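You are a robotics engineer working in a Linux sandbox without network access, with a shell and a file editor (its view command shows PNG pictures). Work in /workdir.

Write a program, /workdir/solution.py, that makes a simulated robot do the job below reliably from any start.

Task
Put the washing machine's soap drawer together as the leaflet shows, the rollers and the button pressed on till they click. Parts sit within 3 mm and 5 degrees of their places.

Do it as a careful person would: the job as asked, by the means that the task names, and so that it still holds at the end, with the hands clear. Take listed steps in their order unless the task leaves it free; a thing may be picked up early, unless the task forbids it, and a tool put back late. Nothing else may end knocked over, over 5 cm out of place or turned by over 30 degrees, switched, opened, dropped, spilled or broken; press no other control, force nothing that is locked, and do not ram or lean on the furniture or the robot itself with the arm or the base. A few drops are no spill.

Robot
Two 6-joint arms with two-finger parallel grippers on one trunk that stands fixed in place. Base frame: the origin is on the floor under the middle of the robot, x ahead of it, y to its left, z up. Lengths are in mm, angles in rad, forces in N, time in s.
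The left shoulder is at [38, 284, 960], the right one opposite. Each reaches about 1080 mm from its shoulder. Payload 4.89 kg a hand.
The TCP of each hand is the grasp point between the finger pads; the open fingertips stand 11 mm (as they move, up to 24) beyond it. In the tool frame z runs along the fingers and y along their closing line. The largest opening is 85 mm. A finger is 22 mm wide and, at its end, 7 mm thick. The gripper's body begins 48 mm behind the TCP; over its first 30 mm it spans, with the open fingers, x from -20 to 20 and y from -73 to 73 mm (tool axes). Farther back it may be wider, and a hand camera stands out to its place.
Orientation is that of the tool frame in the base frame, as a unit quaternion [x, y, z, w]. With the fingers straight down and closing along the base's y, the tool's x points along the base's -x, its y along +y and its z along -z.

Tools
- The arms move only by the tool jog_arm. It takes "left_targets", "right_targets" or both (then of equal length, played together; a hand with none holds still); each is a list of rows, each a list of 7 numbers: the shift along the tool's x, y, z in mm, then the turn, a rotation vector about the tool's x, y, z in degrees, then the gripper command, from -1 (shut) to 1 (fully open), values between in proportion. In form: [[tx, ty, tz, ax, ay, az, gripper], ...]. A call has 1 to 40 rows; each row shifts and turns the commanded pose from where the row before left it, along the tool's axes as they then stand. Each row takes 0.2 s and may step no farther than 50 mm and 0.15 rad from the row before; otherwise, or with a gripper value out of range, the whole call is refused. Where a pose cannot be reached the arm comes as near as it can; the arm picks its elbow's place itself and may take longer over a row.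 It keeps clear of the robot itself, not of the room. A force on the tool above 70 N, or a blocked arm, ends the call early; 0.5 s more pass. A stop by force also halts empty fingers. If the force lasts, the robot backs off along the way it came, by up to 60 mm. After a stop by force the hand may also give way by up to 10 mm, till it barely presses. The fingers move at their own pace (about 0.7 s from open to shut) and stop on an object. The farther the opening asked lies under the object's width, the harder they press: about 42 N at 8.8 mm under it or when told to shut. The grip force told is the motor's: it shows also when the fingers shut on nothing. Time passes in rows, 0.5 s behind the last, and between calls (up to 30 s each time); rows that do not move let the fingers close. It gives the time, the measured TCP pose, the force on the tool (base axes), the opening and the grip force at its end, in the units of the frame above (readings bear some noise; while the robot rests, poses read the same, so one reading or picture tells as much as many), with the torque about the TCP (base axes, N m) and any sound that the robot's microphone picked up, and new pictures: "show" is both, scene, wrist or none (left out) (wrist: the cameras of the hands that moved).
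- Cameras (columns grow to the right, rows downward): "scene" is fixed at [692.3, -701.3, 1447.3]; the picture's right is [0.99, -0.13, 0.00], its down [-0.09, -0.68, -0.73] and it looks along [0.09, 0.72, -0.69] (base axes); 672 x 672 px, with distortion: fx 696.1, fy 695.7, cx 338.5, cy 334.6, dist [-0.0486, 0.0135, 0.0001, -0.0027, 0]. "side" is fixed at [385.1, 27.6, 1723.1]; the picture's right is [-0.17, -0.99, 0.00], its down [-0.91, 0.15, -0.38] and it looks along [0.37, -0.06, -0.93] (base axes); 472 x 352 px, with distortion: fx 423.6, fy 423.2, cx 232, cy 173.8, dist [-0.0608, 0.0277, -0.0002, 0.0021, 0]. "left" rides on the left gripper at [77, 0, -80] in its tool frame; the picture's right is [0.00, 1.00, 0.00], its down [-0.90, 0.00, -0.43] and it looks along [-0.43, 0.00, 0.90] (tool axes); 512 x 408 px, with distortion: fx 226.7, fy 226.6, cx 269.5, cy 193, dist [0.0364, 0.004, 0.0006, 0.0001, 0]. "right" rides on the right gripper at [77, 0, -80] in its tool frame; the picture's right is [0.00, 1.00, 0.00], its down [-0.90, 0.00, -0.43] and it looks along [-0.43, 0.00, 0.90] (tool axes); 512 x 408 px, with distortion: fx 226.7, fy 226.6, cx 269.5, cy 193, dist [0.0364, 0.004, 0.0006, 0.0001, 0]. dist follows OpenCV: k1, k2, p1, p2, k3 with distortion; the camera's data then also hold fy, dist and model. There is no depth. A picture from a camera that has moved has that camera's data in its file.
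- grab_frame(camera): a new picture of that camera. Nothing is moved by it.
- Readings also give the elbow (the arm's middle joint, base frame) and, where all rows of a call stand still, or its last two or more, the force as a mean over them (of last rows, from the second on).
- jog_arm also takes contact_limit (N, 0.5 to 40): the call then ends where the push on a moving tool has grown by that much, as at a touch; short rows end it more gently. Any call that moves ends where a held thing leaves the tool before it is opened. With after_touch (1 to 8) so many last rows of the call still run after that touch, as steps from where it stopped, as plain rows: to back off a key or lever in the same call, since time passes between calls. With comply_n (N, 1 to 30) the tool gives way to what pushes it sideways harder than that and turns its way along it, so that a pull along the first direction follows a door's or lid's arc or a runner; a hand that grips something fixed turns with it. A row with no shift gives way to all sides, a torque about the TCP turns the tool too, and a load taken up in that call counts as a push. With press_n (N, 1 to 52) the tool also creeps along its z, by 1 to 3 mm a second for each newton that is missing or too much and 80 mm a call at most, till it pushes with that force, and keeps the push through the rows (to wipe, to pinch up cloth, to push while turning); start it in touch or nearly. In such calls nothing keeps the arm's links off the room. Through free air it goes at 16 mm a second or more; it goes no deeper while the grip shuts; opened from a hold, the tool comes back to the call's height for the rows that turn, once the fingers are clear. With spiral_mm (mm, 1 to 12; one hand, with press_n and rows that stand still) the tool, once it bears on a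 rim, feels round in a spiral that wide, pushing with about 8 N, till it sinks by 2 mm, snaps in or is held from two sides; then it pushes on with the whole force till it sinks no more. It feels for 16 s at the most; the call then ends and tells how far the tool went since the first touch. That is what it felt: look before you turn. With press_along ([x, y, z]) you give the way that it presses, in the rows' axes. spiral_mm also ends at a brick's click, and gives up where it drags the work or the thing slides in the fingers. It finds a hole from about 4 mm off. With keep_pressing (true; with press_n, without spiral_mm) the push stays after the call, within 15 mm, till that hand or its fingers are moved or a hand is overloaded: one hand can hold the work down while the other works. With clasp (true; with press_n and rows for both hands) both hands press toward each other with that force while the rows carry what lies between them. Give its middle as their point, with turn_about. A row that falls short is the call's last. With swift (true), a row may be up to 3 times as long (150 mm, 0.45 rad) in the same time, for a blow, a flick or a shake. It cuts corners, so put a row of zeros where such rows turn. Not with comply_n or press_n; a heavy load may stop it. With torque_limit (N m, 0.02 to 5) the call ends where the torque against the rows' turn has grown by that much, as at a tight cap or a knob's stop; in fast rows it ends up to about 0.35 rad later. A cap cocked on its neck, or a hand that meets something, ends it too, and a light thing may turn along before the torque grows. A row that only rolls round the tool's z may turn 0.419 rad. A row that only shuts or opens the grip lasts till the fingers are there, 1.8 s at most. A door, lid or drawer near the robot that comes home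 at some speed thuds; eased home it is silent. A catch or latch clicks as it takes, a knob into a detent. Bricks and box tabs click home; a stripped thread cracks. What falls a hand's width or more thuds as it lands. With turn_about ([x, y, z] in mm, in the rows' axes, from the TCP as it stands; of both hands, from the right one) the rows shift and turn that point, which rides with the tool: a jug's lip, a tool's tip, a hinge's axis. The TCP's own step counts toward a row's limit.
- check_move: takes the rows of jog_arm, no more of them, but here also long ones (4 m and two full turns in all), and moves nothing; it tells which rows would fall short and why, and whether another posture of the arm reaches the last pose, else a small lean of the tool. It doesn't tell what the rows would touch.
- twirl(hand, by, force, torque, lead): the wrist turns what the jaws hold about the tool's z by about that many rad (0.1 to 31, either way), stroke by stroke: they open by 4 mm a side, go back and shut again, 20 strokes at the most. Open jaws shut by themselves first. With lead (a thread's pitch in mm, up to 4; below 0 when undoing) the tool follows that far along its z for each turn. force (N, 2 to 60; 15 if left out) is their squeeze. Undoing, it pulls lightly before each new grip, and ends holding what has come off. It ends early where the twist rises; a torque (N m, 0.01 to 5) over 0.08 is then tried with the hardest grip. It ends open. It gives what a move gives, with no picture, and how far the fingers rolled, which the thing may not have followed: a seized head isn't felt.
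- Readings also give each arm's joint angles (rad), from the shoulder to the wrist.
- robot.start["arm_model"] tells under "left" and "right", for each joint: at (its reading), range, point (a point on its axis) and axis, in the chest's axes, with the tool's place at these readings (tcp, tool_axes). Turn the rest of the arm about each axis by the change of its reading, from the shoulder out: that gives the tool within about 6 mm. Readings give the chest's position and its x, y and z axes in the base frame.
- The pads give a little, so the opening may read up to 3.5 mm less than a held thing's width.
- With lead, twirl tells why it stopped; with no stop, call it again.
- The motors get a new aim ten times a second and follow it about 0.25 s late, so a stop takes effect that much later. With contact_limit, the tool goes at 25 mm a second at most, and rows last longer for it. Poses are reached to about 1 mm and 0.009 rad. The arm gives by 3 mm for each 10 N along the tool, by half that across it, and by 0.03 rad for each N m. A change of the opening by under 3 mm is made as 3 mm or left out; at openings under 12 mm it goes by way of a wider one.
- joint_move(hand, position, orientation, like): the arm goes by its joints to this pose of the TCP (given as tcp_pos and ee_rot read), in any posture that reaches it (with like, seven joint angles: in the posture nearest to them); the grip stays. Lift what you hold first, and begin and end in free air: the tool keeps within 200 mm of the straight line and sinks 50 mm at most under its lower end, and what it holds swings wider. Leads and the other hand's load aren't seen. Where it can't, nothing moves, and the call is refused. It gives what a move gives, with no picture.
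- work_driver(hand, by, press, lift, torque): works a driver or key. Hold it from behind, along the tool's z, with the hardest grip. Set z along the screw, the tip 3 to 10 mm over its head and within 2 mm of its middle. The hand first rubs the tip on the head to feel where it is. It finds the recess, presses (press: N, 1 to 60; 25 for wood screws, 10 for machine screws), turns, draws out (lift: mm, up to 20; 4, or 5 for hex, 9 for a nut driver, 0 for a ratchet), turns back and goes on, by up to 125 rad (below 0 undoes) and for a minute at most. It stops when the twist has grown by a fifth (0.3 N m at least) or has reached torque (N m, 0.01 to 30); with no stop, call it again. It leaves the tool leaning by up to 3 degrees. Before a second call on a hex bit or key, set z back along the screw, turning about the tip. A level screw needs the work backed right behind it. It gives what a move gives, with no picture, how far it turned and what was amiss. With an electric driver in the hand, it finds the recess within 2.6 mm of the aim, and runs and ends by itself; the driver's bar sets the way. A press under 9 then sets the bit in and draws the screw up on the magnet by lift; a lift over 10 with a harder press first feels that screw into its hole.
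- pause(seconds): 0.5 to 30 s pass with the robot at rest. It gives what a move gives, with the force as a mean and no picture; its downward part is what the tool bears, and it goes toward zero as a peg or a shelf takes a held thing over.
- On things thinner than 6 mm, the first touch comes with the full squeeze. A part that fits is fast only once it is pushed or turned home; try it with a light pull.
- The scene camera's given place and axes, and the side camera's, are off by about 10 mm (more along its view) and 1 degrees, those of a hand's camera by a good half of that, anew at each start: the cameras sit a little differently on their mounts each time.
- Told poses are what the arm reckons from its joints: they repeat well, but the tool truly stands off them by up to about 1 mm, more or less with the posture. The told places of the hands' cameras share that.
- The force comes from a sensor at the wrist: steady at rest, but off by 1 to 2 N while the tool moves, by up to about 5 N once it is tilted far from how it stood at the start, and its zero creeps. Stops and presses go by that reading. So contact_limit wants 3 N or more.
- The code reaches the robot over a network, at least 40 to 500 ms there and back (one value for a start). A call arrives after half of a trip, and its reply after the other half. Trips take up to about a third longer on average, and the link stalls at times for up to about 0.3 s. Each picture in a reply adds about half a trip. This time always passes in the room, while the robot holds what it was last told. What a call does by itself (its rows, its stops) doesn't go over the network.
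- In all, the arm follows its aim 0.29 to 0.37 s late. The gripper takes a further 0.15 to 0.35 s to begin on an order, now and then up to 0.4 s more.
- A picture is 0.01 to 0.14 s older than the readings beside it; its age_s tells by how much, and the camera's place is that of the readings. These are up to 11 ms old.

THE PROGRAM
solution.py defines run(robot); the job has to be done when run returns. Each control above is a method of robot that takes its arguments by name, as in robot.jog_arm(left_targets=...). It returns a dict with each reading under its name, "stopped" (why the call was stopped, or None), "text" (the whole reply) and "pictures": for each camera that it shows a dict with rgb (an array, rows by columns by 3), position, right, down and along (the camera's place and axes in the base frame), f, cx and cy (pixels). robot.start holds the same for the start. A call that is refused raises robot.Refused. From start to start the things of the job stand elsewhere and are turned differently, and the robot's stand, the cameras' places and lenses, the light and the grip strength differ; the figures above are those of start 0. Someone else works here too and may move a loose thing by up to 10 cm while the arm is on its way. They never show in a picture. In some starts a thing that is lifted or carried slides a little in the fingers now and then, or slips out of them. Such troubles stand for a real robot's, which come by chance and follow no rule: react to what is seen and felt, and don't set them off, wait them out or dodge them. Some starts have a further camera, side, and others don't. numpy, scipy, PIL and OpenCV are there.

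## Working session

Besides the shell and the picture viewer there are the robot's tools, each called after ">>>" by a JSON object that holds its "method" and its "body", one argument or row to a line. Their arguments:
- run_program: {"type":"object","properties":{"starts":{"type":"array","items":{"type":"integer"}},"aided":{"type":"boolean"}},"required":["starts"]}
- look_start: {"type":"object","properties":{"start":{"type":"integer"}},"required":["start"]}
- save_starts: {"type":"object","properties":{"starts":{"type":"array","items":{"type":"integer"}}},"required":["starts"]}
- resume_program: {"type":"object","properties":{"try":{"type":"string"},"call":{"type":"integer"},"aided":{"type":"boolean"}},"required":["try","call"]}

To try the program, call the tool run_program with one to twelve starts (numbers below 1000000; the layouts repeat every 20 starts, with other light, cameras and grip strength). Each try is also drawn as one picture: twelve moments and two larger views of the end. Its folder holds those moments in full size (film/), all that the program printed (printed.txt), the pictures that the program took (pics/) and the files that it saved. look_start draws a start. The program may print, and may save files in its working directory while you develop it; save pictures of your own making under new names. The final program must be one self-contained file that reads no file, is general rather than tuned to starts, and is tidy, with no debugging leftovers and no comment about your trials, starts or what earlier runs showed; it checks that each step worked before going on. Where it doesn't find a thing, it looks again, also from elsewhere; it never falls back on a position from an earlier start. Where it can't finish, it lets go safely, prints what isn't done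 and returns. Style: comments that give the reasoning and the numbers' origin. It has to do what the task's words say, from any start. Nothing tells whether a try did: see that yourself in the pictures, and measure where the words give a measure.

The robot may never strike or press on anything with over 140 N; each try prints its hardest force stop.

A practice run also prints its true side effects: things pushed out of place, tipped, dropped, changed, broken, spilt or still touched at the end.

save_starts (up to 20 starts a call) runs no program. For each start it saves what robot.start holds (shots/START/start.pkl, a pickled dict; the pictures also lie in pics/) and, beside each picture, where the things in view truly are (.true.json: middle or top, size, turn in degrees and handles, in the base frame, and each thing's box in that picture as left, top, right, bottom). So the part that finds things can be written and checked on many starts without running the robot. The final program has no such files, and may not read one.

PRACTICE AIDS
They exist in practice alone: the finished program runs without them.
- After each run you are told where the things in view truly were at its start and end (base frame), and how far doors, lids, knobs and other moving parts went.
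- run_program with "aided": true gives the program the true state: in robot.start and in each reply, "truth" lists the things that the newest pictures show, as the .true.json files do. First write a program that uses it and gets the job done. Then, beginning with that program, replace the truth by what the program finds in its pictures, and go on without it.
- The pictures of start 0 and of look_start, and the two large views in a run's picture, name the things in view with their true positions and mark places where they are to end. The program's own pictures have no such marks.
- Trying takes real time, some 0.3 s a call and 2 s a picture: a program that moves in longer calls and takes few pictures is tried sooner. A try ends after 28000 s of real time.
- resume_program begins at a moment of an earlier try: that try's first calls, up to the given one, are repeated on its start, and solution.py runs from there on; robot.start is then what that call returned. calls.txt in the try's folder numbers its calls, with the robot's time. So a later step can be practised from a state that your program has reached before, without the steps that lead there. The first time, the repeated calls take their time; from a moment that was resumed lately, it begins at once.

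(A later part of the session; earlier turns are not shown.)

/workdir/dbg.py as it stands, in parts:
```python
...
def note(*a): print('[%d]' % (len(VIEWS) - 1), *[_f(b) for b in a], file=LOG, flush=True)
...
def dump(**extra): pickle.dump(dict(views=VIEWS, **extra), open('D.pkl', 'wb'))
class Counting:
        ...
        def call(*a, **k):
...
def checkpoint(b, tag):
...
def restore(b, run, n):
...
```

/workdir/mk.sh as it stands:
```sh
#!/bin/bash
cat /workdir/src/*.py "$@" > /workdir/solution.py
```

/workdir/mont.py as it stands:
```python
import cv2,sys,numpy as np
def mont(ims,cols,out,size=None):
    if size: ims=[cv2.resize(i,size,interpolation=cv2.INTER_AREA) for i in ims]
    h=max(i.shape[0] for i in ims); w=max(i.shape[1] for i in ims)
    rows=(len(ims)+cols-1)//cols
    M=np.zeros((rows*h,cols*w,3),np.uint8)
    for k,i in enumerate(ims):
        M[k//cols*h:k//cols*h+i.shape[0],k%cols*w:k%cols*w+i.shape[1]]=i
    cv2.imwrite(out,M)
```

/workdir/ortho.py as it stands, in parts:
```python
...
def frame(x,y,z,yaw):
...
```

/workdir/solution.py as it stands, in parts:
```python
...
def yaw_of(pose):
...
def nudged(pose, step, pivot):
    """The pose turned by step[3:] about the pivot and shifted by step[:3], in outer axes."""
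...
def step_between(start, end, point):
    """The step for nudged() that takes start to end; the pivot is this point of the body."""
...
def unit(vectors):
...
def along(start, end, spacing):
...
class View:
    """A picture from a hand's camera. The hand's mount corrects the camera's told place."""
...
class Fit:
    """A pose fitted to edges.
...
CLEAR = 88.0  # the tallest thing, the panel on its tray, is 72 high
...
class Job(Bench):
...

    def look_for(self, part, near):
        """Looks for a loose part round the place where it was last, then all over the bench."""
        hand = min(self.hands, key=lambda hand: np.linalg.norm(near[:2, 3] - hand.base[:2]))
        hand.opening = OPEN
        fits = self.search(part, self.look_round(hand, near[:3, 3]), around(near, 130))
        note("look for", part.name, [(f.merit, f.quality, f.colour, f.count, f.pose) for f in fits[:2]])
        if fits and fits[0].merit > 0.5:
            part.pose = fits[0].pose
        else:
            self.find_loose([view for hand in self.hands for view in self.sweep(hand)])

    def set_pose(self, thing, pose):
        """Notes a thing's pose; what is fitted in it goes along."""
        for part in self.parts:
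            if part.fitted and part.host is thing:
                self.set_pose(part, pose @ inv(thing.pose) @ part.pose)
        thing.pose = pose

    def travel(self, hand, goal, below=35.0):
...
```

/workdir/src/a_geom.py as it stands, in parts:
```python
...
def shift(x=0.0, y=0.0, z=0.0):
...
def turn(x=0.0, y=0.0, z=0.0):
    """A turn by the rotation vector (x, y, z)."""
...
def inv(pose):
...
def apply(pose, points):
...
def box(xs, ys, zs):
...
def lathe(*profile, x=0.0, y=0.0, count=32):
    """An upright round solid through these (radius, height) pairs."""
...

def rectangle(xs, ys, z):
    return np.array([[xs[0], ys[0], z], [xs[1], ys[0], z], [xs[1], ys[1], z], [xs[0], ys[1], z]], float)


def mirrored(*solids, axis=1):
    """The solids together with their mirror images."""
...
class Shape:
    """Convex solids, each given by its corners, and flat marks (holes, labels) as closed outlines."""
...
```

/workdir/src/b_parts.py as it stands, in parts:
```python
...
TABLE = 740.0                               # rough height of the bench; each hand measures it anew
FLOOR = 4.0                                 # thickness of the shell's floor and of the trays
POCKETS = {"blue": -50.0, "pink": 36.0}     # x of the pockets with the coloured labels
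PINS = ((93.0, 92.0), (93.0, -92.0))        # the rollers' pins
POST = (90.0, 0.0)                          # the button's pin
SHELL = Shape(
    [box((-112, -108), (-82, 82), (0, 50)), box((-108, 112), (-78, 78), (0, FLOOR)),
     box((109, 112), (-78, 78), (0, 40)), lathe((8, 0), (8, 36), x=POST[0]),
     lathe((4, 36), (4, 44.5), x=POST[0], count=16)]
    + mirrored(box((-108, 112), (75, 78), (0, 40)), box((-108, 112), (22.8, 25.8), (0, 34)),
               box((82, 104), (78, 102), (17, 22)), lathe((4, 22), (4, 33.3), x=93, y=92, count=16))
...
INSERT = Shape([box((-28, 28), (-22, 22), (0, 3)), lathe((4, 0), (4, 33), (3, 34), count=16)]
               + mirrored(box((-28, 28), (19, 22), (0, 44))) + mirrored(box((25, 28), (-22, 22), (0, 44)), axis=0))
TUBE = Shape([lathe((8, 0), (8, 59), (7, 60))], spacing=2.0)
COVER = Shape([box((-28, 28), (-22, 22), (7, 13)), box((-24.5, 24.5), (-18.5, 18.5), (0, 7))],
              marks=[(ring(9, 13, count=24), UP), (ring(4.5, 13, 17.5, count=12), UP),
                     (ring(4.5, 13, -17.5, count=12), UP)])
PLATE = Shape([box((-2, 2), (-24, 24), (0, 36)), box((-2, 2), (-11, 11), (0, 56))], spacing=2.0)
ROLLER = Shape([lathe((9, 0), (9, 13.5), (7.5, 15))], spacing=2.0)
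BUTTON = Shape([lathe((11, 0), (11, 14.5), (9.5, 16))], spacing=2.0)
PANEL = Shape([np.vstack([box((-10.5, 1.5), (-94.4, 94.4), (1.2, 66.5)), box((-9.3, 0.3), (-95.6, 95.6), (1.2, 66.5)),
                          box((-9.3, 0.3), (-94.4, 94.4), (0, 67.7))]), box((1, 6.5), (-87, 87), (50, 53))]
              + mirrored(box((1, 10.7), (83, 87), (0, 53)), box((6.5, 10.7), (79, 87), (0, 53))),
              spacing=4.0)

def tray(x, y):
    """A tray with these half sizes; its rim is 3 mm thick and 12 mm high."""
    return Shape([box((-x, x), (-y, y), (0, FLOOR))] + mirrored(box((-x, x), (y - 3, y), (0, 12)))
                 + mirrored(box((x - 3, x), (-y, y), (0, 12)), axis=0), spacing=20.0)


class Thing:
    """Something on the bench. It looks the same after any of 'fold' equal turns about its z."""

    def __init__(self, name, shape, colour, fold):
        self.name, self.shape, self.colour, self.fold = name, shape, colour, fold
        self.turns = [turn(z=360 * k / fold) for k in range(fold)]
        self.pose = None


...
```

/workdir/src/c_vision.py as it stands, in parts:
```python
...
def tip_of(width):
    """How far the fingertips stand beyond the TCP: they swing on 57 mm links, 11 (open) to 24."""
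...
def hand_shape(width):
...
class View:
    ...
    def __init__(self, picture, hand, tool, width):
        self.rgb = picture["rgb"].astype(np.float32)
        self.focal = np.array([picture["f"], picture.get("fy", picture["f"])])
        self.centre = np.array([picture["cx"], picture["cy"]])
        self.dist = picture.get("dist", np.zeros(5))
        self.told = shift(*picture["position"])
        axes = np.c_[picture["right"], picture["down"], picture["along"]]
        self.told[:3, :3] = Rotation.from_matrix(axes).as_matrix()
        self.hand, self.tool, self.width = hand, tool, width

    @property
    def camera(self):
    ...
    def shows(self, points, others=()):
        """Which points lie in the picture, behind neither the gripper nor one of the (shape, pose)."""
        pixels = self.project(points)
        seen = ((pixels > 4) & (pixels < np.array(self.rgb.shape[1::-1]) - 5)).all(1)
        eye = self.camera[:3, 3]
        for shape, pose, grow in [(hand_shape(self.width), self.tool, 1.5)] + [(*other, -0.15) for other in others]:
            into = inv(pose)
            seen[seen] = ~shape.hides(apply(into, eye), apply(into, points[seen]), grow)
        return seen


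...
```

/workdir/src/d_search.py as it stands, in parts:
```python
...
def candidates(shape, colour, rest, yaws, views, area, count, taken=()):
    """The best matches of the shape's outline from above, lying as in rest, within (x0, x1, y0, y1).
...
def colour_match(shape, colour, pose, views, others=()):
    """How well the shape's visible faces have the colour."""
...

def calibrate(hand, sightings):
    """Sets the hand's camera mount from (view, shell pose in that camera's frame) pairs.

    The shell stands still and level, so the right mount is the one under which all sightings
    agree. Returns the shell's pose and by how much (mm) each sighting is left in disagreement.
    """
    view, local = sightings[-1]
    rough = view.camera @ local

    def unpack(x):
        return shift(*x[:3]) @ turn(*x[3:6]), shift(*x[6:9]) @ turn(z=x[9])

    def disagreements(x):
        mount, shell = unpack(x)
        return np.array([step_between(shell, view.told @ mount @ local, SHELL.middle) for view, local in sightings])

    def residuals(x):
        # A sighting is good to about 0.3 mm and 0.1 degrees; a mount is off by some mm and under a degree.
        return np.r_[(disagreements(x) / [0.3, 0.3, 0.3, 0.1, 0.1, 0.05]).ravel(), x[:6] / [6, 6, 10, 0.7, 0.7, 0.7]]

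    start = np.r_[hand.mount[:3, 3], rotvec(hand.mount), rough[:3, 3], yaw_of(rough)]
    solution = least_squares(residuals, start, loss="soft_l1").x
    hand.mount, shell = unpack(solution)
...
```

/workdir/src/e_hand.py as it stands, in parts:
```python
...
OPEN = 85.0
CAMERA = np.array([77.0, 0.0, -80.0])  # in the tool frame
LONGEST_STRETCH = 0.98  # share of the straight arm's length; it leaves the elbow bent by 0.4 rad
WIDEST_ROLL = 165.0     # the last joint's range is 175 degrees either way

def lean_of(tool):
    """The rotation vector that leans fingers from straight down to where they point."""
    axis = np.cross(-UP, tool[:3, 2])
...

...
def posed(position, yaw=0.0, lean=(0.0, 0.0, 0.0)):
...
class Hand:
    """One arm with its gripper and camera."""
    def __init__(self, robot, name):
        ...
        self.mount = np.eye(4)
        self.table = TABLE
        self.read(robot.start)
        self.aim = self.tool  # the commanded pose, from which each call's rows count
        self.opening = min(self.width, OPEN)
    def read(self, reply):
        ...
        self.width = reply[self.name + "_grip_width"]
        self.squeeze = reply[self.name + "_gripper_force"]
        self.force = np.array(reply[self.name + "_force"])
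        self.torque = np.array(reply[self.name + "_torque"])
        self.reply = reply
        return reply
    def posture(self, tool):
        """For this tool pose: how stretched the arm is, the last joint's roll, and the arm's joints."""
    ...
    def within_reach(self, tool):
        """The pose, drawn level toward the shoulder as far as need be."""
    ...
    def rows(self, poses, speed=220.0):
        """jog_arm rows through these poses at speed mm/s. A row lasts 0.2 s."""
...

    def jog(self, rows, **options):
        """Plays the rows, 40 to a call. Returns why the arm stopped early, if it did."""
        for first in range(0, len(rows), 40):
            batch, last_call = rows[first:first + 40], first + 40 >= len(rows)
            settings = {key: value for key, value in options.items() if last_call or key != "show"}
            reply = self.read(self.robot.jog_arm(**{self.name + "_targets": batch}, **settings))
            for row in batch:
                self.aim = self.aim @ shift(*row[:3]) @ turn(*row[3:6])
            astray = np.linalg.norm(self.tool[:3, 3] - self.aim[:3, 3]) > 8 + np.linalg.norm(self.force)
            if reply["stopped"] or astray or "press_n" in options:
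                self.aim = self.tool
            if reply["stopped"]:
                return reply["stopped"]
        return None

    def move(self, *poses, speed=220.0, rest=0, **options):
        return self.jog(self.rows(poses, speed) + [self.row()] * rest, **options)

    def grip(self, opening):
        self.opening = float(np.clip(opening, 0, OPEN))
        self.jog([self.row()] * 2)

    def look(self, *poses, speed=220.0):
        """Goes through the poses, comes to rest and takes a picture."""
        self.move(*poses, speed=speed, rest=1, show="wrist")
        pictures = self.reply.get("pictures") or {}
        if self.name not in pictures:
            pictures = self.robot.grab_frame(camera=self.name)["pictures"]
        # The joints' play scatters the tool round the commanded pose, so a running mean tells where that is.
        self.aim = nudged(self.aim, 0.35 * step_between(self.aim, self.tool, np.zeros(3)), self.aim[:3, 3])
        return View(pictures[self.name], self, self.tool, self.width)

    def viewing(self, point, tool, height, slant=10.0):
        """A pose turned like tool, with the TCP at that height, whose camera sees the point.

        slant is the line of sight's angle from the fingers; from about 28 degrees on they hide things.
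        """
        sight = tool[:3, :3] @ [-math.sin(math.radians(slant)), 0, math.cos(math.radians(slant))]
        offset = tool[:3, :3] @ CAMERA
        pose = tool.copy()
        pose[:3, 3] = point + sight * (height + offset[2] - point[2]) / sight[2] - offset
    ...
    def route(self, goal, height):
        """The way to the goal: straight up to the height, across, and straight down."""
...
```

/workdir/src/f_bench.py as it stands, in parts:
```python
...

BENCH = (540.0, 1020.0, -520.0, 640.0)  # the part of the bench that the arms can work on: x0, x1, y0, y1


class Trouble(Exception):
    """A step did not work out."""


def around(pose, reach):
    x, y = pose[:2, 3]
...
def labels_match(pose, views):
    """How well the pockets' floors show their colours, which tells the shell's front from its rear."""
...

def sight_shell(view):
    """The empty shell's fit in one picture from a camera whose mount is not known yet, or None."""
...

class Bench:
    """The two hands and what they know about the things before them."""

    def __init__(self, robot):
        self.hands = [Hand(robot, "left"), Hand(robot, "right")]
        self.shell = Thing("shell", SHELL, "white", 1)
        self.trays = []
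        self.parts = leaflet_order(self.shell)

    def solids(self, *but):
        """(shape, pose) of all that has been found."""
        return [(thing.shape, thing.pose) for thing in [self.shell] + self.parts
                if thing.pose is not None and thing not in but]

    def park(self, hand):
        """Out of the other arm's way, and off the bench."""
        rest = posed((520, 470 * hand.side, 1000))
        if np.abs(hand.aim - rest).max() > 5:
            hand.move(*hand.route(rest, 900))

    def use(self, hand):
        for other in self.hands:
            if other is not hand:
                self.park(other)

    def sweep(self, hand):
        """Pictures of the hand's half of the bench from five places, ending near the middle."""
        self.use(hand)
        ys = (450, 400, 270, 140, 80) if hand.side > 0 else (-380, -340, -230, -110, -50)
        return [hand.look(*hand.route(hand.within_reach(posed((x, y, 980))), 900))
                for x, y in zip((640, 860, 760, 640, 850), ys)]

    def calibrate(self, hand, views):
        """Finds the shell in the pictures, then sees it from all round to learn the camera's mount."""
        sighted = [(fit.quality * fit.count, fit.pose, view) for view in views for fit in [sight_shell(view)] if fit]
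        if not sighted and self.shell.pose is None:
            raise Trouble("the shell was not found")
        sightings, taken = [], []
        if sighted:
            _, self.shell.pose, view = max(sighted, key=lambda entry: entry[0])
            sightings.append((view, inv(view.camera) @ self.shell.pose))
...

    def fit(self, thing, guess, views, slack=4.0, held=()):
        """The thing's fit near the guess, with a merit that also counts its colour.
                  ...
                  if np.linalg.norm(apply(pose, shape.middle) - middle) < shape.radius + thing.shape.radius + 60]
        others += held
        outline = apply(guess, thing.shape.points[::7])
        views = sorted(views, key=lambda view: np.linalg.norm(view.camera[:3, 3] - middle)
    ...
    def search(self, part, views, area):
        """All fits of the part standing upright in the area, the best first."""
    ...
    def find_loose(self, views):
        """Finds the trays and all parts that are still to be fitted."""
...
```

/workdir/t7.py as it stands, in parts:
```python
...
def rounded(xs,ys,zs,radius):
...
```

```bash
cd /workdir && cp -r src src_v1 && python - <<'E'
import re
s=open('src/a_geom.py').read()
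s=s.replace('''def rectangle(xs''','''def rounded(xs, ys, zs, radius):
    """A box with rounded edges."""
    angles = np.radians(np.arange(-78.75, 90, 22.5))
    ball = apply(turn(z=11.25), lathe(*zip(np.cos(angles), np.sin(angles)), count=16))
    core = box(*[(low + radius, high - radius) for low, high in (xs, ys, zs)])
    return (core[:, None] + ball * radius / ball.max(0)).reshape(-1, 3)


def rectangle(xs''')
open('src/a_geom.py','w').write(s)

s=open('src/b_parts.py').read()
a=s.index('PANEL = Shape'); b=s.index('def tray(')
s=s[:a]+'''PANEL = Shape([rounded((-10.5, 1.5), (-96, 96), (0, 68), 3), box((1, 7), (-87, 87), (50, 53))]
              + mirrored(box((1, 11), (83, 87), (0, 53)), box((7, 11), (79, 87), (0, 53))), spacing=4.0)


'''+s[b:s.index('class Thing')]+'''X, Y = np.eye(3)[:2]
ROUND = 24  # the fold of round things


class Thing:
    """Something on the bench.

    fold: it looks the same after any of so many equal turns about its z.
    pinches: where it can be held, as (point, closing direction, width).
    """
    shape, fold, pinches = None, 1, ()

    def __init__(self, name, colour):
        self.name, self.colour = name, colour
        self.turns = [turn(z=360 * k / self.fold) for k in range(self.fold)]
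        self.pose = None


class Shell(Thing):
    shape, pinches = SHELL, [((-110, 0, 50), X, 4)]


class Part(Thing):
    """A part that goes straight down onto its seat, a pose in its host's frame.

    Heights above the seat: at 'entry' its foot is level with the first thing it has to pass, below
    'guided' it is past every rim that it could stand on, and from 'spare' down it may be let go.
    firm: the push (N) that the fingers' friction passes on to it.
    presses: where the fingertips can press on it, as (point, closing direction, opening).
    """
    entry = guided = spare = 0
    firm, presses, clicks = 16, (), False

    def __init__(self, name, colour, host, seat):
        super().__init__(name, colour)
        self.host, self.seat = host, seat
        self.fitted = False

    @property
    def home(self):
        return self.host.pose @ self.seat


class Insert(Part):
    shape, fold, entry, guided, spare, firm = INSERT, 2, 30, 20.8, 10, 27
    pinches = [((0, 0, 38), Y, 44), ((0, 0, 38), X, 56)]
    presses = [((0, 0, 44), Y, 34), ((0, 0, 44), X, 46)]


class Tube(Part):
    shape, fold, entry, guided, spare = TUBE, ROUND, 38, 24, 15
    pinches, presses = [((0, 0, 54), Y, 16)], [((0, 0, 60), Y, 0)]


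class Cover(Part):
    shape, fold, entry, guided, spare = COVER, 2, 29, 5.5, 5
    pinches = [((0, 0, 10), Y, 44), ((0, 0, 10), X, 56)]
    presses = [((0, 0, 13), Y, 26), ((0, 0, 13), X, 34)]


class Plate(Part):
    shape, fold, entry, guided, spare = PLATE, 2, 36, 22, 10
    pinches, presses = [((0, 0, 50), X, 4)], [((0, 0, 56), Y, 0), ((0, 0, 56), X, 0)]


class Roller(Part):
    shape, fold, entry, guided, clicks = ROLLER, ROUND, 12, 8, True
    pinches, presses = [((0, 0, 10), Y, 18)], [((0, 0, 15), Y, 0)]


class Button(Part):
    shape, fold, entry, guided, clicks = BUTTON, ROUND, 9, 5.5, True
    pinches, presses = [((0, 0, 10), Y, 22)], [((0, 0, 16), Y, 0)]


class Panel(Part):
    shape, entry, guided, spare = PANEL, 50, 45, 10
    pinches, presses = [((-4.5, 0, 62), X, 12)], [((-4.5, 0, 68), Y, 0), ((-4.5, 0, 68), X, 0)]


def leaflet_order(shell):
    """The parts in the order of the leaflet's steps."""
    inserts = [Insert(colour + " insert", colour, shell, shift(POCKETS[colour], 0, FLOOR)) for colour in ("pink", "blue")]
    return (inserts
            + [Tube("tube in the " + insert.name, "white", insert, shift(z=6)) for insert in inserts]
            + [Cover(insert.colour + " cover", insert.colour, insert, shift(z=37)) for insert in inserts]
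            + [Plate("comb", "grey", shell, shift(-18, -50.4, FLOOR)), Plate("flap", "blue", shell, shift(32, 50.4, FLOOR))]
            + [Roller(side + " roller", "black", shell, shift(*pin, 22)) for side, pin in zip(("left", "right"), PINS)]
            + [Button("button", "orange", shell, shift(*POST, 36)), Panel("panel", "white", shell, shift(x=-114.3))])
'''
open('src/b_parts.py','w').write(s)

s=open('src/c_vision.py').read()
s=s.replace('''        self.hand, self.tool, self.width = hand, tool, width
''','''        self.hand, self.tool, self.width = hand, tool, width
        self.in_the_way = [(hand_shape(width), tool, 1.5)]  # (shape, pose, margin): the gripper and its load
''').replace('''[(hand_shape(self.width), self.tool, 1.5)] + [(*other''','''self.in_the_way + [(*other''')
open('src/c_vision.py','w').write(s)
E
cat > src/g_plan.py <<'E'

# ---------------------------------------------------------------------------
# Choosing how to hold and how to press
# ---------------------------------------------------------------------------

GAP = 6.0  # room on either side of a part while the fingers come down or leave
ARM = Shape([box((50, 100), (-26, 26), (-112, -60)), lathe((45, -110), (60, -130), (60, -220), count=12)], spacing=5.0)


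def clearance(tool, width, solids, table):
    """The least room (mm) between the gripper with its camera, and the bench with the solids on it."""
    shape = hand_shape(width)
    points = apply(tool, np.vstack([shape.points, shape.skin, ARM.points, ARM.skin]))
    room = points[:, 2].min() - table
    for shape, pose in solids:
        corners = apply(pose, shape.corners)
        near = points[((points > corners.min(0) - 8) & (points < corners.max(0) + 8)).all(1)]
        if len(near):
            room = min(room, -shape.depth(apply(inv(pose), near)).max())
    return room


def facings(thing, spots):
    """(pose at the spot with the fingers down, opening) for each way round that makes a difference."""
    for point, closing, width in spots:
        for sign in (1,) if thing.fold > 1 else (1, -1):
            yield posed(point, math.degrees(math.atan2(-sign * closing[0], sign * closing[1]))), width


def grasps(thing):
    """(cost, tool pose in the thing's frame, width): deep and upright ones cost least.

    The fingers may pitch about their closing line, which takes the wrist nearer to the shoulder.
    """
    for facing, width in facings(thing, thing.pinches):
        for pitch in range(-40, 41, 8):
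            for depth in (13, 10, 7.5, 5.5, 4):
                # The lower corner of a pitched fingertip goes that deep below the pinch point.
                beyond = (depth - 11 * abs(math.sin(math.radians(pitch)))) / math.cos(math.radians(pitch))
                if beyond > -1:
                    yield (abs(pitch) / 12 + 10 / (beyond + 4),
                           facing @ turn(y=pitch) @ shift(z=beyond - tip_of(width)), width)


def touches(thing, spots):
    """(cost, tool pose in the thing's frame, opening) with the fingertips, or their lower edge, on a spot."""
    for facing, width in facings(thing, spots):
        for pitch in range(-32, 33, 8):
            yield abs(pitch) / 8, facing @ turn(y=pitch) @ shift(x=11 * np.sign(pitch), z=-tip_of(width)), width


def pose_cost(hand, tool, margin):
    """Infinite out of reach, and high with a stretched arm, a wound-up wrist or the camera far ahead."""
    stretch, roll, _ = hand.posture(shift(z=30) @ tool)
    if stretch > LONGEST_STRETCH - 0.006 * margin or abs(roll) > WIDEST_ROLL - 5 * margin:
        return math.inf
    # The leaflet stands close behind the things and slopes away by over 0.6 mm for each mm of height.
    camera = apply(tool, CAMERA)
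    ahead = camera[0] + 25 - tool[0, 3] - 0.6 * (camera[2] - 25 - hand.table)
    return 25 * max(stretch - 0.93, 0) + (roll / 120) ** 2 + max(ahead - 25, 0) / 12


def best_turn(hand, thing, pose, grasp, openings, solids, spare=0, margin=1):
    """The cheapest of the thing's like poses for this grasp: (cost, turn, how far above it to let go).

    With margin 1 there is a millimetre to spare all round, with 0 the hand may just brush past.
    """
    options = sorted((pose_cost(hand, pose @ like @ grasp, margin) + short / 4, k, short)
                     for k, like in enumerate(thing.turns) for short in {0, min(2.5, spare), spare / 2, spare})
    best = (math.inf, None, 0)
    for cost, k, short in options:
        if cost >= best[0]:
            break
        tool = shift(z=short) @ pose @ thing.turns[k] @ grasp
        room = math.inf
        for opening in openings:
            if room > 1.5 * margin - 0.5:
                room = min(room, clearance(tool, opening, solids, hand.table))
        cost += max(4 / max(room, 0.1) - 1, 0)
        if room > 1.5 * margin - 0.5 and cost < best[0]:
            best = (cost, thing.turns[k], short)
    return best


Plan = collections.namedtuple("Plan", "cost hand turn grasp width")


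def plan_move(bench, thing, goal, spare=0):
    """The cheapest way to take the thing that is in reach and clear of everything at both ends, or None."""
    solids = bench.solids(thing) + bench.trays
    best = Plan(math.inf, *[None] * 4)
    for cost, grasp, width in sorted(grasps(thing), key=lambda option: option[0]):
        for hand in bench.hands:
            if cost < best.cost:
                openings = (width + 2 * GAP, width)
                pick_cost, like, _ = best_turn(hand, thing, thing.pose, grasp, openings, solids)
                if cost + pick_cost < best.cost:
                    total = cost + pick_cost + best_turn(hand, thing, goal, grasp, openings, solids, spare)[0]
                    if total < best.cost:
                        best = Plan(total, hand, like, grasp, width)
    return best if best.hand else None


def plan_touch(bench, thing, pose, spots, hands):
    """The cheapest way to set fingertips on one of the spots of the thing in this pose, or None."""
    solids = bench.solids(thing) + bench.trays
    best = Plan(math.inf, *[None] * 4)
    for cost, touch, width in sorted(touches(thing, spots), key=lambda option: option[0]):
        for hand in hands:
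            if cost < best.cost:
                more, like, _ = best_turn(hand, thing, pose, touch, [width], solids)
                if cost + more < best.cost:
                    best = Plan(cost + more, hand, like, touch, width)
    return best if best.hand else None
E
sed -i '1i import collections' src/a_geom.py
python - <<'E'
import sys;sys.path.insert(0,'/workdir')
from dev import *
for _,T,w in touches(Roller('a','black',None,None),Roller.presses):
    c=apply(T,box((-11,11),(0,),(tip_of(0),)));print(c.round(1).tolist())
E
```

```text
[[18.7, 0.0, 26.7], [0.0, 0.0, 15.0]]
[[20.1, 0.0, 23.9], [0.0, 0.0, 15.0]]
[[21.1, 0.0, 21.1], [0.0, 0.0, 15.0]]
[[21.8, 0.0, 18.1], [0.0, 0.0, 15.0]]
[[11.0, 0.0, 15.0], [-11.0, 0.0, 15.0]]
[[0.0, 0.0, 15.0], [-21.8, 0.0, 18.1]]
[[0.0, 0.0, 15.0], [-21.1, 0.0, 21.1]]
[[0.0, 0.0, 15.0], [-20.1, 0.0, 23.9]]
[[0.0, 0.0, 15.0], [-18.7, 0.0, 26.7]]
```

```bash
cd /workdir && python - <<'E'
s=open('src/e_hand.py').read()
s=s.replace('''def lean_of(tool):''','''class Trouble(Exception):
    """A step did not work out."""


def lean_of(tool):''')
s=s.replace('''        self.table = TABLE
        self.read''','''        self.table = TABLE
        self.clicks = 0         # how many were heard while this hand moved
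        self.read''')
s=s.replace('''        self.squeeze = reply[self.name + "_gripper_force"]
''','').replace('''        self.torque = np.array(reply[self.name + "_torque"])
''','')
a=s.index('    def jog(self'); b=s.index('    def viewing(')
s=s[:a]+'''    def jog(self, rows, **options):
        """Plays the rows, 40 to a call. Returns whether a touch that was felt for ended them."""
        for first in range(0, len(rows), 40):
            batch, last_call = rows[first:first + 40], first + 40 >= len(rows)
            settings = {key: value for key, value in options.items() if last_call or key != "show"}
            reply = self.read(self.robot.jog_arm(**{self.name + "_targets": batch}, **settings))
            self.clicks += "snap" in reply["text"] or "click" in reply["text"]
            for row in batch:
                self.aim = self.aim @ shift(*row[:3]) @ turn(*row[3:6])
            # Under load the arm gives by about half a millimetre for each newton.
            astray = np.linalg.norm(self.tool[:3, 3] - self.aim[:3, 3]) > 8 + np.linalg.norm(self.force)
            if reply["stopped"] or astray:
                self.aim = self.tool
                if not (reply["stopped"] and "contact_limit" in options):
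                    raise Trouble("the %s hand did not get there: %s" % (self.name, reply["stopped"] or "it fell short"))
                return True
        return False

    def move(self, *poses, speed=220.0, rest=0, **options):
        return self.jog(self.rows(poses, speed) + [self.row()] * rest, **options)

    def grip(self, opening):
        self.opening = float(np.clip(opening, 0, OPEN))
        self.jog([self.row()] * 2)

    def rise(self, height, speed=80.0):
        self.move(self.within_reach(shift(z=height) @ self.aim), speed=speed)

    def push(self, idle, limit, done):
        """Pushes straight down, about 5 N more at each step, till done() or till the force passes the limit.

        idle is the force reading in free air. The hand gives way to whatever pushes it sideways.
        """
        for _ in range(60):
            force = self.force - idle
            note("   push", self.tool, force, self.clicks, self.width)
            if done() or force[2] > limit:
                return
            self.move(shift(*0.1 * force[:2], -2.5) @ self.aim, speed=15, rest=1)

    def relax(self):
        """Takes the load off the arm without moving the tool."""
        self.move(self.tool, speed=30)

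    def look(self, *poses, **options):
        """Goes through the poses, comes to rest and takes a picture."""
        self.move(*poses, rest=1, show="wrist", **options)
        pictures = self.reply.get("pictures") or {}
        if self.name not in pictures:
            pictures = self.robot.grab_frame(camera=self.name)["pictures"]
        # The joints' play scatters the tool round the commanded pose, so a running mean tells where that is.
        self.aim = nudged(self.aim, 0.35 * step_between(self.aim, self.tool, np.zeros(3)), self.aim[:3, 3])
        return View(pictures[self.name], self, self.tool, self.width)

'''+s[b:]
open('src/e_hand.py','w').write(s)

s=open('src/f_bench.py').read()
s=s.replace('''class Trouble(Exception):
    """A step did not work out."""


''','')
a=s.index('def sight_shell'); b=s.index('    def fit(self')
s=s[:a]+'''class Bench:
    """The two hands and what they know about the things before them."""

    def __init__(self, robot):
        self.hands = [Hand(robot, "left"), Hand(robot, "right")]
        self.shell = Shell("shell", "white")
        self.trays = []
        self.parts = leaflet_order(self.shell)
        self.sweeps = 0

    def solids(self, *but):
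        """(shape, pose) of all that has been found."""
        return [(thing.shape, thing.pose) for thing in [self.shell] + self.parts
                if thing.pose is not None and thing not in but]

    def set_pose(self, thing, pose):
        """Notes a thing's pose; what is fitted in it goes along."""
        for part in self.parts:
            if part.fitted and part.host is thing:
                self.set_pose(part, pose @ inv(thing.pose) @ part.pose)
        thing.pose = pose

    def park(self, hand):
        """Out of the other arm's way, and off the bench."""
        rest = posed((520, 470 * hand.side, 1000))
        if np.abs(hand.aim - rest).max() > 5:
            hand.move(*hand.route(rest, 900))

    def use(self, hand):
        for other in self.hands:
            if other is not hand:
                self.park(other)

    def travel(self, hand, goal, hang=35.0):
        """The way to the goal, with what hangs so far below the TCP passing over everything."""
        return hand.route(goal, hand.table + CLEAR + hang)

    def sweep(self, hand):
        """Pictures of the hand's half of the bench from five places, other ones each time."""
        self.use(hand)
        hand.opening = OPEN
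        ys = (450, 400, 270, 140, 80) if hand.side > 0 else (-380, -340, -230, -110, -50)
        inward = (0, 70, -50)[self.sweeps // 2 % 3] * hand.side
        self.sweeps += 1
        return [hand.look(*hand.route(hand.within_reach(posed((x, y - inward, 980))), 900))
                for x, y in zip((640, 860, 760, 640, 850), ys)]

    def look_round(self, hand, point, height=210.0):
        """Three poses from which the hand sees the point from different sides."""
        return [hand.viewing(point, posed(point, yaw * hand.side, (0, -10, 0)), hand.table + height, 4)
                for yaw in (-55, 0, 55)]

    def fit_shell(self, guess, views, sigma, reaches=(5, 3, 2)):
        contents = [(part.shape, guess @ inv(self.shell.pose) @ part.pose) for part in self.parts if part.fitted]
        return Fit(SHELL, guess, views, sigma, reaches, contents)

    def sight_shell(self, view):
        """The shell's fit in one picture, wherever it stands and even if the camera's mount is unknown, or None."""
        sigma = (15, 15, 15, 1.5, 1.5, 5)
        fits = [self.fit_shell(guess @ turn(z=flip), [view], sigma)
                for guess in candidates(SHELL, "white", shift(z=TABLE), range(0, 360, 3), [view], BENCH, 2)
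                for flip in (0, 180)]
        if not fits:
            return None
        # The long walls match almost as well when shifted along themselves.
        best = max(fits, key=lambda fit: fit.quality + 0.3 * labels_match(fit.pose, [view]))
        best = max((self.fit_shell(best.pose @ shift(x=x), [view], sigma) for x in (-12, 0, 12)),
                   key=lambda fit: fit.quality)
        return best if best.quality > 0.55 and best.count > 200 and labels_match(best.pose, [view]) > 0.4 else None

    def calibrate(self, hand, views):
        """Finds the shell in the pictures, then sees it from all round to learn the camera's mount.

        Returns whether the sightings agree; they don't if the shell was moved meanwhile.
        """
        sighted = [(fit.quality * fit.count, fit.pose, view) for view in views for fit in [self.sight_shell(view)] if fit]
        sightings, misses = [], np.zeros(0)
        if sighted:
            _, self.shell.pose, view = max(sighted, key=lambda entry: entry[0])
            sightings.append((view, inv(view.camera) @ self.shell.pose))
        if self.shell.pose is None:
            return False
        # Rolling the hand shows the mount's errors across the fingers, leaning it those along them.
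        for yaw, lean in ((0, (0, -22, 0)), (0, (20, 0, 0)), (0, (-20, 0, 0)), (0, (0, 14, 0)),
                          (65, (0, -10, 0)), (120, (0, -10, 0)), (-65, (0, -10, 0)), (-120, (0, -10, 0))):
            middle = apply(self.shell.pose, SHELL.middle)
            view = hand.look(hand.viewing(middle, posed(middle, yaw * hand.side, lean), 910, slant=6))
            fit = self.fit_shell(self.shell.pose, [view], (10, 10, 10, 1.5, 1.5, 2), (10, 6, 3, 2))
            if fit.quality < 0.6:
                fit = self.sight_shell(view)
            if fit:
                sightings.append((view, inv(view.camera) @ fit.pose))
                self.shell.pose, misses = solve_mount(hand, sightings)
        note("calib", hand.name, misses, self.shell.pose, hand.mount)
        if np.sum(misses < 1.5) < 7 or misses.max() > 4:
            hand.mount = np.eye(4)
            return False
        hand.table = self.shell.pose[2, 3]
        return True

    def survey(self):
        views = []
        for hand in self.hands:
            for _ in range(4):
                sweep = self.sweep(hand)
                if self.calibrate(hand, sweep):
                    break
            else:
                raise Trouble("the shell was not found")
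            views += sweep
        self.find_loose(views)

    def refit_shell(self, views):
        """Refines the shell's pose. Returns whether it is still about where it was."""
        fit = self.fit_shell(self.shell.pose, views, (3, 3, 1, 0.15, 0.15, 1.5))
        if fit.quality < 0.75:
            wider = self.fit_shell(self.shell.pose, views, (8, 8, 1, 0.15, 0.15, 4), (14, 8, 5, 3, 2))
            fit = wider if wider.quality > fit.quality + 0.05 else fit
        note("shell", fit.quality, fit.count, step_between(self.shell.pose, fit.pose, SHELL.middle))
        if fit.quality > 0.6:
            self.set_pose(self.shell, fit.pose)
        return fit.quality > 0.6

    def find_shell(self, hand):
        """Looks for a shell that has been moved."""
        for height in (220, 280):
            views = []
            for pose in self.look_round(hand, apply(self.shell.pose, SHELL.middle), height):
                views.append(hand.look(*hand.route(pose, hand.table + 200)))
            fits = [fit for fit in map(self.sight_shell, views) if fit]
            note("find shell", [(f.quality, f.count, f.pose) for f in fits])
            if fits:
                pose = max(fits, key=lambda fit: fit.quality).pose
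                self.set_pose(self.shell, shift(*pose[:2, 3], hand.table) @ turn(z=yaw_of(pose)))
                if self.refit_shell(views):
                    return
        raise Trouble("the shell was not found")

'''+s[b:]
s=s.replace('''def around(''','''CLEAR = 88.0  # height of the way across it: the tallest thing, the panel on its tray, is 72 high


def around(''').replace("x0, x1, y0, y1\n\n\nCLEAR","x0, x1, y0, y1\nCLEAR")
s=s.replace(", slack=4.0, held=()):",", slack=4.0):").replace("        others += held\n","")
s+='''
    def look_for(self, part, near):
        """Looks for a loose part round the place where it was last, then all over the bench."""
        part.pose = None
        if near is not None:
            hand = min(self.hands, key=lambda hand: np.linalg.norm(near[:2, 3] - hand.base[:2]))
            self.use(hand)
            hand.opening = OPEN
            views = [hand.look(*self.travel(hand, pose)) for pose in self.look_round(hand, near[:3, 3])]
            fits = self.search(part, views, around(near, 130))
            note("look for", part.name, [(f.merit, f.quality, f.colour, f.count, f.pose) for f in fits[:2]])
            if fits and fits[0].merit > 0.5:
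                part.pose = fits[0].pose
                return
        self.find_loose([view for hand in self.hands for view in self.sweep(hand)])
        if part.pose is None:
            raise Trouble("it was not found")
'''
open('src/f_bench.py','w').write(s)
s=open('src/d_search.py').read()
s=s.replace('def calibrate(hand','def solve_mount(hand')
open('src/d_search.py','w').write(s)
E
cat > src/h_job.py <<'E'

# ---------------------------------------------------------------------------
# The job
# ---------------------------------------------------------------------------

ATTEMPTS = 6
HARDEST_PUSH = 55.0  # N: push fits take 45 at most, and the robot stops by itself at 70
OFFSETS = ((0, 0), (0, 0), (1, 0), (-1, 0), (0, 1), (0, -1))  # mm aside, for tries that end on a rim


def lowest(shape, pose):
    return apply(pose, shape.corners)[:, 2].min()


class Load:
    """A thing in a hand. held is its pose in the tool frame, origin the pose that it was taken from."""

    def __init__(self, thing, plan):
        self.thing, self.hand, self.width = thing, plan.hand, plan.width
        self.held, self.origin = inv(plan.grasp), thing.pose @ plan.turn
        self.quality = 1.0

    @property
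    def pose(self):
        return self.hand.tool @ self.held

    @property
    def hang(self):
        return self.hand.tool[2, 3] - lowest(self.thing.shape, self.pose)

    @property
    def is_held(self):
        """The pads give by up to 3.5 mm; on nothing they shut further."""
        return max(self.width - 4.5, 1.5) < self.hand.width < self.width + 1.5

    def check(self):
        if not self.is_held:
            raise Trouble("it is not in the fingers")

    def tool_for(self, pose):
        return pose @ inv(self.held)

    def look(self, *poses, **options):
        """Takes a picture like Hand.look, and finds in it how the thing sits in the fingers now."""
        view = self.hand.look(*poses, **options)
        self.check()
        pads = np.array([0, 0, tip_of(self.width) - 4])
        down = unit(-view.tool[2, :3] * [1, 0, 1])

        def fit_from(slide, pitch):
            # Between flat pads a thing can only slide in their plane and pitch about the closing line.
            guess = view.tool @ nudged(self.held, np.r_[slide * down, 0, pitch, 0], pads)
            return Fit(self.thing.shape, guess, [view], (1.2, 0.5, 1.2, 0.4, 1.5, 0.4), (6, 3, 2), axes=view.tool[:3, :3])

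        fit = fit_from(0, 0)
        if fit.quality < self.quality - 0.08:
            other = max((fit_from(slide, pitch) for slide in (-3, 0, 3, 6, 9) for pitch in (-16, -8, 0, 8, 16)),
                        key=lambda fit: fit.quality)
            fit = other if other.quality > fit.quality + 0.1 else fit
        note("held", fit.quality, fit.count, step_between(self.held, inv(view.tool) @ fit.pose, apply(inv(self.held), pads)), view.width)
        if fit.quality > 0.45:
            self.held, self.quality = inv(view.tool) @ fit.pose, fit.quality
        view.in_the_way.append((self.thing.shape, view.tool @ self.held, 0.5))
        return view


class Job(Bench):

    def __init__(self, robot):
        super().__init__(robot)
        self.load = None

    def take(self, thing, plan):
        """Looks at the thing from close by, twice, and shuts the fingers on it."""
        hand, grasp = plan.hand, plan.turn @ plan.grasp
        self.use(hand)
        hand.opening = OPEN
        spot = apply(thing.pose @ grasp, [0, 0, tip_of(plan.width)])
        views = [hand.look(*self.travel(hand, hand.viewing(spot, thing.pose @ grasp, hand.table + 125, slant=14)))]
        self.confirm(thing, views)
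        rise = apply(thing.pose, thing.shape.corners)[:, 2].max() + 30 - (thing.pose @ grasp)[2, 3]
        views.append(hand.look(*self.travel(hand, shift(z=rise) @ thing.pose @ grasp)))
        self.confirm(thing, views)
        hand.opening = plan.width + 2 * GAP
        hand.move(shift(z=rise) @ thing.pose @ grasp, rest=3)
        if hand.move(thing.pose @ grasp, speed=25, contact_limit=5):
            note("met", step_between(thing.pose @ grasp, hand.tool, np.zeros(3)), hand.force)
            raise Trouble("the fingers met something")
        hand.grip(plan.width - 10)
        note("gripped", hand.width, hand.force, step_between(thing.pose @ grasp, hand.tool, np.zeros(3)))
        self.load = Load(thing, plan)
        self.load.check()
        return self.load

    def confirm(self, thing, views):
        """Refines the thing's pose, provided that the newest picture shows it where it was."""
        newest = self.fit(thing, thing.pose, views[-1:])
        note("confirm", newest.merit, newest.quality, newest.count, newest.pose)
        moved = np.linalg.norm((newest.pose - thing.pose)[:2, 3])
        if newest.merit < 0.42 or len(views) > 1 and moved > 2.5:
            raise Trouble("it is not where it was")
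        self.set_pose(thing, self.fit(thing, newest.pose, views).pose if len(views) > 1 else newest.pose)

    def lift(self, load):
        hand = load.hand
        height = hand.table + CLEAR - lowest(load.thing.shape, load.pose)
        hand.rise(20, speed=50)
        load.look(hand.within_reach(shift(z=height - 20) @ hand.aim))

    def let_go(self):
        load, self.load = self.load, None
        load.hand.relax()
        load.thing.pose = load.pose
        load.hand.grip(max(load.width, load.hand.width) + 2 * GAP)
        load.hand.rise(45)

    def set_down(self, load, pose):
        hand, goal = load.hand, load.tool_for(pose)
        if np.linalg.norm(hand.aim[:3, 3] - goal[:3, 3]) > 4:
            load.look(*self.travel(hand, shift(z=25) @ goal, load.hang))
            hand.move(shift(z=22) @ load.tool_for(pose), speed=40)
            hand.move(shift(z=-2) @ load.tool_for(pose), speed=15, contact_limit=4)
        self.let_go()

    def free_hands(self):
        """After trouble: puts back what is held and takes the hands straight up."""
        if self.load and self.load.is_held:
            self.set_down(self.load, self.load.origin)
        elif self.load:
            self.let_go()
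        for hand in self.hands:
            if hand.aim[2, 3] < hand.table + CLEAR + 30:
                hand.rise(hand.table + CLEAR + 35 - hand.aim[2, 3])

    def draw_shell_nearer(self):
        """If the pins at the shell's rear are hard to reach, slides it toward the robot (by under 5 cm)."""
        plans = [plan_move(self, part, part.home) for part in self.parts if part.clicks and part.pose is not None]
        note("reach", [plan and plan.cost for plan in plans])
        if all(plan and plan.cost < 6 for plan in plans):
            return
        others = self.solids(self.shell) + self.trays

        def room(pose):
            return min(-shape.depth(apply(inv(other) @ pose, SHELL.points)).max() for shape, other in others)

        goal = max((shift(-40, y) @ self.shell.pose for y in (0, 10, -10)), key=lambda pose: min(room(pose), 8))
        plan = plan_move(self, self.shell, goal)
        note("draw", room(goal), goal, plan and plan.cost)
        if plan and room(goal) > 2:
            load = self.take(self.shell, plan)
            load.hand.move(load.tool_for(goal), speed=25, contact_limit=15)
            self.let_go()
            self.find_shell(plan.hand)

    def line_up(self, load, seat):
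        """Brings the part over its seat and looks from two heights. Returns whether the shell is there."""
        part, hand = load.thing, load.hand

        def over(height):
            return hand.within_reach(load.tool_for(shift(z=height) @ part.host.pose @ seat))

        high = max(part.entry + 15, hand.table + CLEAR - part.home[2, 3])
        if not self.refit_shell([load.look(*self.travel(hand, over(high), load.hang))]):
            return False
        view = load.look(over(part.entry + 5), speed=25, contact_limit=6)
        if not self.refit_shell([view]):
            return False
        if part.host is not self.shell:
            fit = Fit(part.host.shape, part.host.pose, [view], (1, 1, 0.3, 0.1, 0.1, 1.5), (3, 2), self.solids(part.host, part))
            note("host", fit.quality, fit.count, inv(self.shell.pose) @ fit.pose)
            if fit.quality > 0.5:
                self.set_pose(part.host, fit.pose)
        return True

    def lower(self, load, goal, short):
        """Lowers the part toward the goal and pushes it in. Returns whether it got past the rims."""
        part, hand = load.thing, load.hand

        def height():
            return load.pose[2, 3] - goal[2, 3]

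        hand.move(load.tool_for(shift(z=part.entry + 4) @ goal), speed=25, rest=2)
        idle, clicks = hand.force, hand.clicks
        touched = hand.move(load.tool_for(shift(z=short or -2) @ goal), speed=15, contact_limit=6)
        note("lowered", touched, inv(goal) @ load.pose, hand.force - idle, hand.reply["stopped"])
        load.check()
        if height() > part.guided:
            hand.push(idle, 9, lambda: height() < part.guided)
        inside = height() <= max(part.guided, short + 1)
        if inside and (touched or not short):
            hand.push(idle, part.firm, lambda: height() < (short or -1.5) or hand.clicks > clicks)
        note("pushed", inside, inv(goal) @ load.pose)
        part.clicked = hand.clicks > clicks
        if not inside:
            hand.relax()
            hand.rise(part.entry + 5 - height(), speed=40)
        return inside

    def place(self, load):
        part, hand = load.thing, load.hand
        for offset in OFFSETS:
            cost, like, short = best_turn(hand, part, part.home, inv(load.held), (load.width + 2 * GAP, load.width),
                                          self.solids(part) + self.trays, part.spare, margin=0)
            note("seat", cost, short, offset)
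            if like is None:
                raise Trouble("it can't be put in as it is held")
            if not self.line_up(load, part.seat @ like):
                self.find_shell(hand)
            elif self.lower(load, shift(*offset) @ part.home @ like, short):
                self.let_go()
                part.fitted = True
                return
        raise Trouble("it does not go in")

    def inspect(self, part, hand):
        """Looks at a fitted part from two sides. Returns how far it stands above its seat."""
        hand.opening = OPEN
        middle = apply(part.home, part.shape.middle)
        views = [hand.look(*self.travel(hand, hand.viewing(middle, hand.aim, hand.table + 130, slant=slant)))
                 for slant in (32, 5)]
        if not self.refit_shell(views):
            self.find_shell(hand)
            raise Trouble("the shell was moved")
        height = part.pose[2, 3] - part.home[2, 3]
        fit = max((Fit(part.shape, shift(z=z) @ part.home, views, (2, 2, 4, 3, 3, 3), (6, 3, 2), self.solids(part))
                   for z in sorted({0, round(max(height, 0)), *range(5, part.entry, 5)})),
                  key=lambda fit: fit.quality - 0.003 * abs(fit.pose[2, 3] - part.home[2, 3]))
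        off = step_between(part.home, fit.pose, part.shape.middle)
        colour = colour_match(part.shape, part.colour, fit.pose, views, self.solids(part))
        note("inspect", fit.quality, colour, fit.count, off)
        if fit.quality < 0.45 or colour < 0.3 or np.linalg.norm(off[:2]) > 3 or np.linalg.norm(off[3:]) > 8:
            part.fitted = False
            raise Trouble("it is not on its seat")
        part.pose = fit.pose
        return off[2]

    def press(self, part):
        """Presses the part home from above with the fingertips. Returns the hand and the height that it felt."""
        plan = plan_touch(self, part, part.home, part.presses, self.hands)
        if plan is None:
            raise Trouble("it can't be reached")
        hand, above = plan.hand, max(part.pose[2, 3] - part.home[2, 3], 0)
        self.use(hand)
        hand.opening = plan.width
        view = hand.look(*self.travel(hand, shift(z=above + 30) @ part.home @ plan.turn @ plan.grasp))
        if not self.refit_shell([view]):
            self.find_shell(hand)
            raise Trouble("the shell was moved")
        goal = part.home @ plan.turn @ plan.grasp

        def height():
            return hand.tool[2, 3] - goal[2, 3]

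        hand.move(shift(z=above + 6) @ goal, speed=60, rest=2)
        idle, clicks = hand.force, hand.clicks
        hand.move(shift(z=-3) @ goal, speed=15, contact_limit=5)
        note("touch", hand.name, plan.cost, goal, height())
        if part.clicks:
            hand.push(idle, HARDEST_PUSH, lambda: height() < -3 or hand.clicks > clicks + TEST)
            part.clicked = hand.clicks > clicks
        else:
            hand.push(idle, HARDEST_PUSH, lambda: height() < 1.2)
            hand.push(idle, min(hand.force[2] - idle[2] + 8, HARDEST_PUSH), lambda: height() < -2)
        felt = height()
        note("pressed", felt, hand.force - idle, hand.clicks - clicks)
        hand.relax()
        hand.rise(40)
        return hand, felt

    def see_home(self, part, hand):
        """Checks a part that has been put in, and presses on it if it stands high or has not clicked."""
        height = self.inspect(part, hand)
        if height > 1.8 or part.clicks and not part.clicked:
            hand, felt = self.press(part)
            height = self.inspect(part, hand)
            # The touch gauges the height better than the camera does.
            if felt > 2 or height > 3.5 or part.clicks and not part.clicked:
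                raise Trouble("it is not home")

    def fit_in(self, part):
        hand = self.hands[0]
        for attempt in range(ATTEMPTS):
            try:
                self.free_hands()
                if not part.fitted:
                    if attempt or part.pose is None:
                        self.look_for(part, part.pose)
                    plan = plan_move(self, part, part.home, part.spare)
                    if plan is None:
                        raise Trouble("it can't be reached")
                    note("=====", part.name, plan.hand.name, plan.cost, plan.grasp)
                    hand, load = plan.hand, self.take(part, plan)
                    self.lift(load)
                    self.place(load)
                self.use(hand)
                self.see_home(part, hand)
                return
            except Trouble as trouble:
                print("%s: %s" % (part.name, trouble))
                note("TROUBLE", part.name, trouble)
        raise Trouble("gave up on the " + part.name)
E
sed -i 's/        self.fitted = False$/        self.fitted = self.clicked = False/' src/b_parts.py
cat > exp5.py <<'E'
RESUME=("011_start12",260)
TEST=9
def run(robot):
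    b=Job(Counting(robot));s0=None
    try:
        if RESUME: restore(b,*RESUME)
        else:
            b.survey();s0=b.shell.pose;b.draw_shell_nearer()
        Roller.firm=5
        for p in b.parts[8:]:
            if p.fitted: continue
            checkpoint(b,p.name)
            b.fit_in(p)
    except Trouble as e: print('TROUBLE',e)
    finally:
        dump(mounts={h.name:h.mount for h in b.hands},shell=b.shell.pose,shell0=s0)
E
./mk.sh dbg.py exp5.py && python -c "import ast;ast.parse(open('solution.py').read())" && python -m pyflakes solution.py 2>/dev/null | head
```

```text
(no output)
```

>>> {"method": "resume_program", "body": {
  "try": "011_start12",
  "call": 260
}}

```text
start 12: the program ran to its end; ended at 804 s after 137 calls; force stops 0; side effects: none; picture: runs/012_start12/film.png
truly, at the start (base frame, mm): soap drawer shell middle [729.0, 17.0, 765.0], turned -91.0 degrees; blue softener insert middle [814.0, 219.0, 766.0], turned -86.0 degrees; white siphon tube middle [656.0, 208.0, 774.0], turned -86.0 degrees; blue softener cover middle [726.0, 213.0, 750.0], turned -86.0 degrees; pink bleach insert middle [807.0, 309.0, 766.0], turned -86.0 degrees; white siphon tube middle [650.0, 298.0, 774.0], turned -86.0 degrees; pink bleach cover middle [731.0, 322.0, 750.0], turned -4.0 degrees; blue liquid flap middle [759.0, -283.0, 772.0], turned -82.0 degrees; grey prewash comb middle [746.0, -184.0, 772.0], turned -82.0 degrees; white front panel middle [821.0, -225.0, 778.0], turned -82.0 degrees; black guide roller middle [685.0, -182.0, 751.0], turned -82.0 degrees; black guide roller middle [701.0, -301.0, 751.0], turned -82.0 degrees; orange release button middle [693.0, -242.0, 752.0], turned -82.0 degrees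; panel tray middle [753.0, -234.0, 749.0], turned -82.0 degrees; cup tray middle [737.0, 259.0, 746.0], turned -86.0 degrees
truly, at the end (base frame, mm): soap drawer shell middle [733.0, 17.0, 765.0], turned -90.0 degrees; blue softener insert middle [683.0, 17.0, 766.0], turned -90.0 degrees; white siphon tube middle [770.0, 16.0, 780.0], turned -96.0 degrees; blue softener cover middle [684.0, 16.0, 788.0], turned -90.0 degrees; pink bleach insert middle [770.0, 16.0, 766.0], turned -90.0 degrees; white siphon tube middle [684.0, 16.0, 780.0], turned -102.0 degrees; pink bleach cover middle [770.0, 16.0, 788.0], turned -90.0 degrees; blue liquid flap middle [765.0, 67.0, 772.0], turned 90.0 degrees; grey prewash comb middle [715.0, -33.0, 772.0], turned -90.0 degrees; white front panel middle [619.0, 18.0, 774.0], turned -90.0 degrees; black guide roller middle [826.0, -76.0, 770.0], turned -7.0 degrees; black guide roller middle [826.0, 108.0, 770.0], turned -125.0 degrees; orange release button middle [823.0, 16.0, 784.0], turned -84.0 degrees; cup tray middle [737.0, 259.0, 746.0], turned -86.0 degrees; panel tray middle [753.0, -234.0, 749.0], turned -82.0 degrees; soap drawer leaflet middle [1061.0, 13.0, 873.0], turned -96.0 degrees
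```

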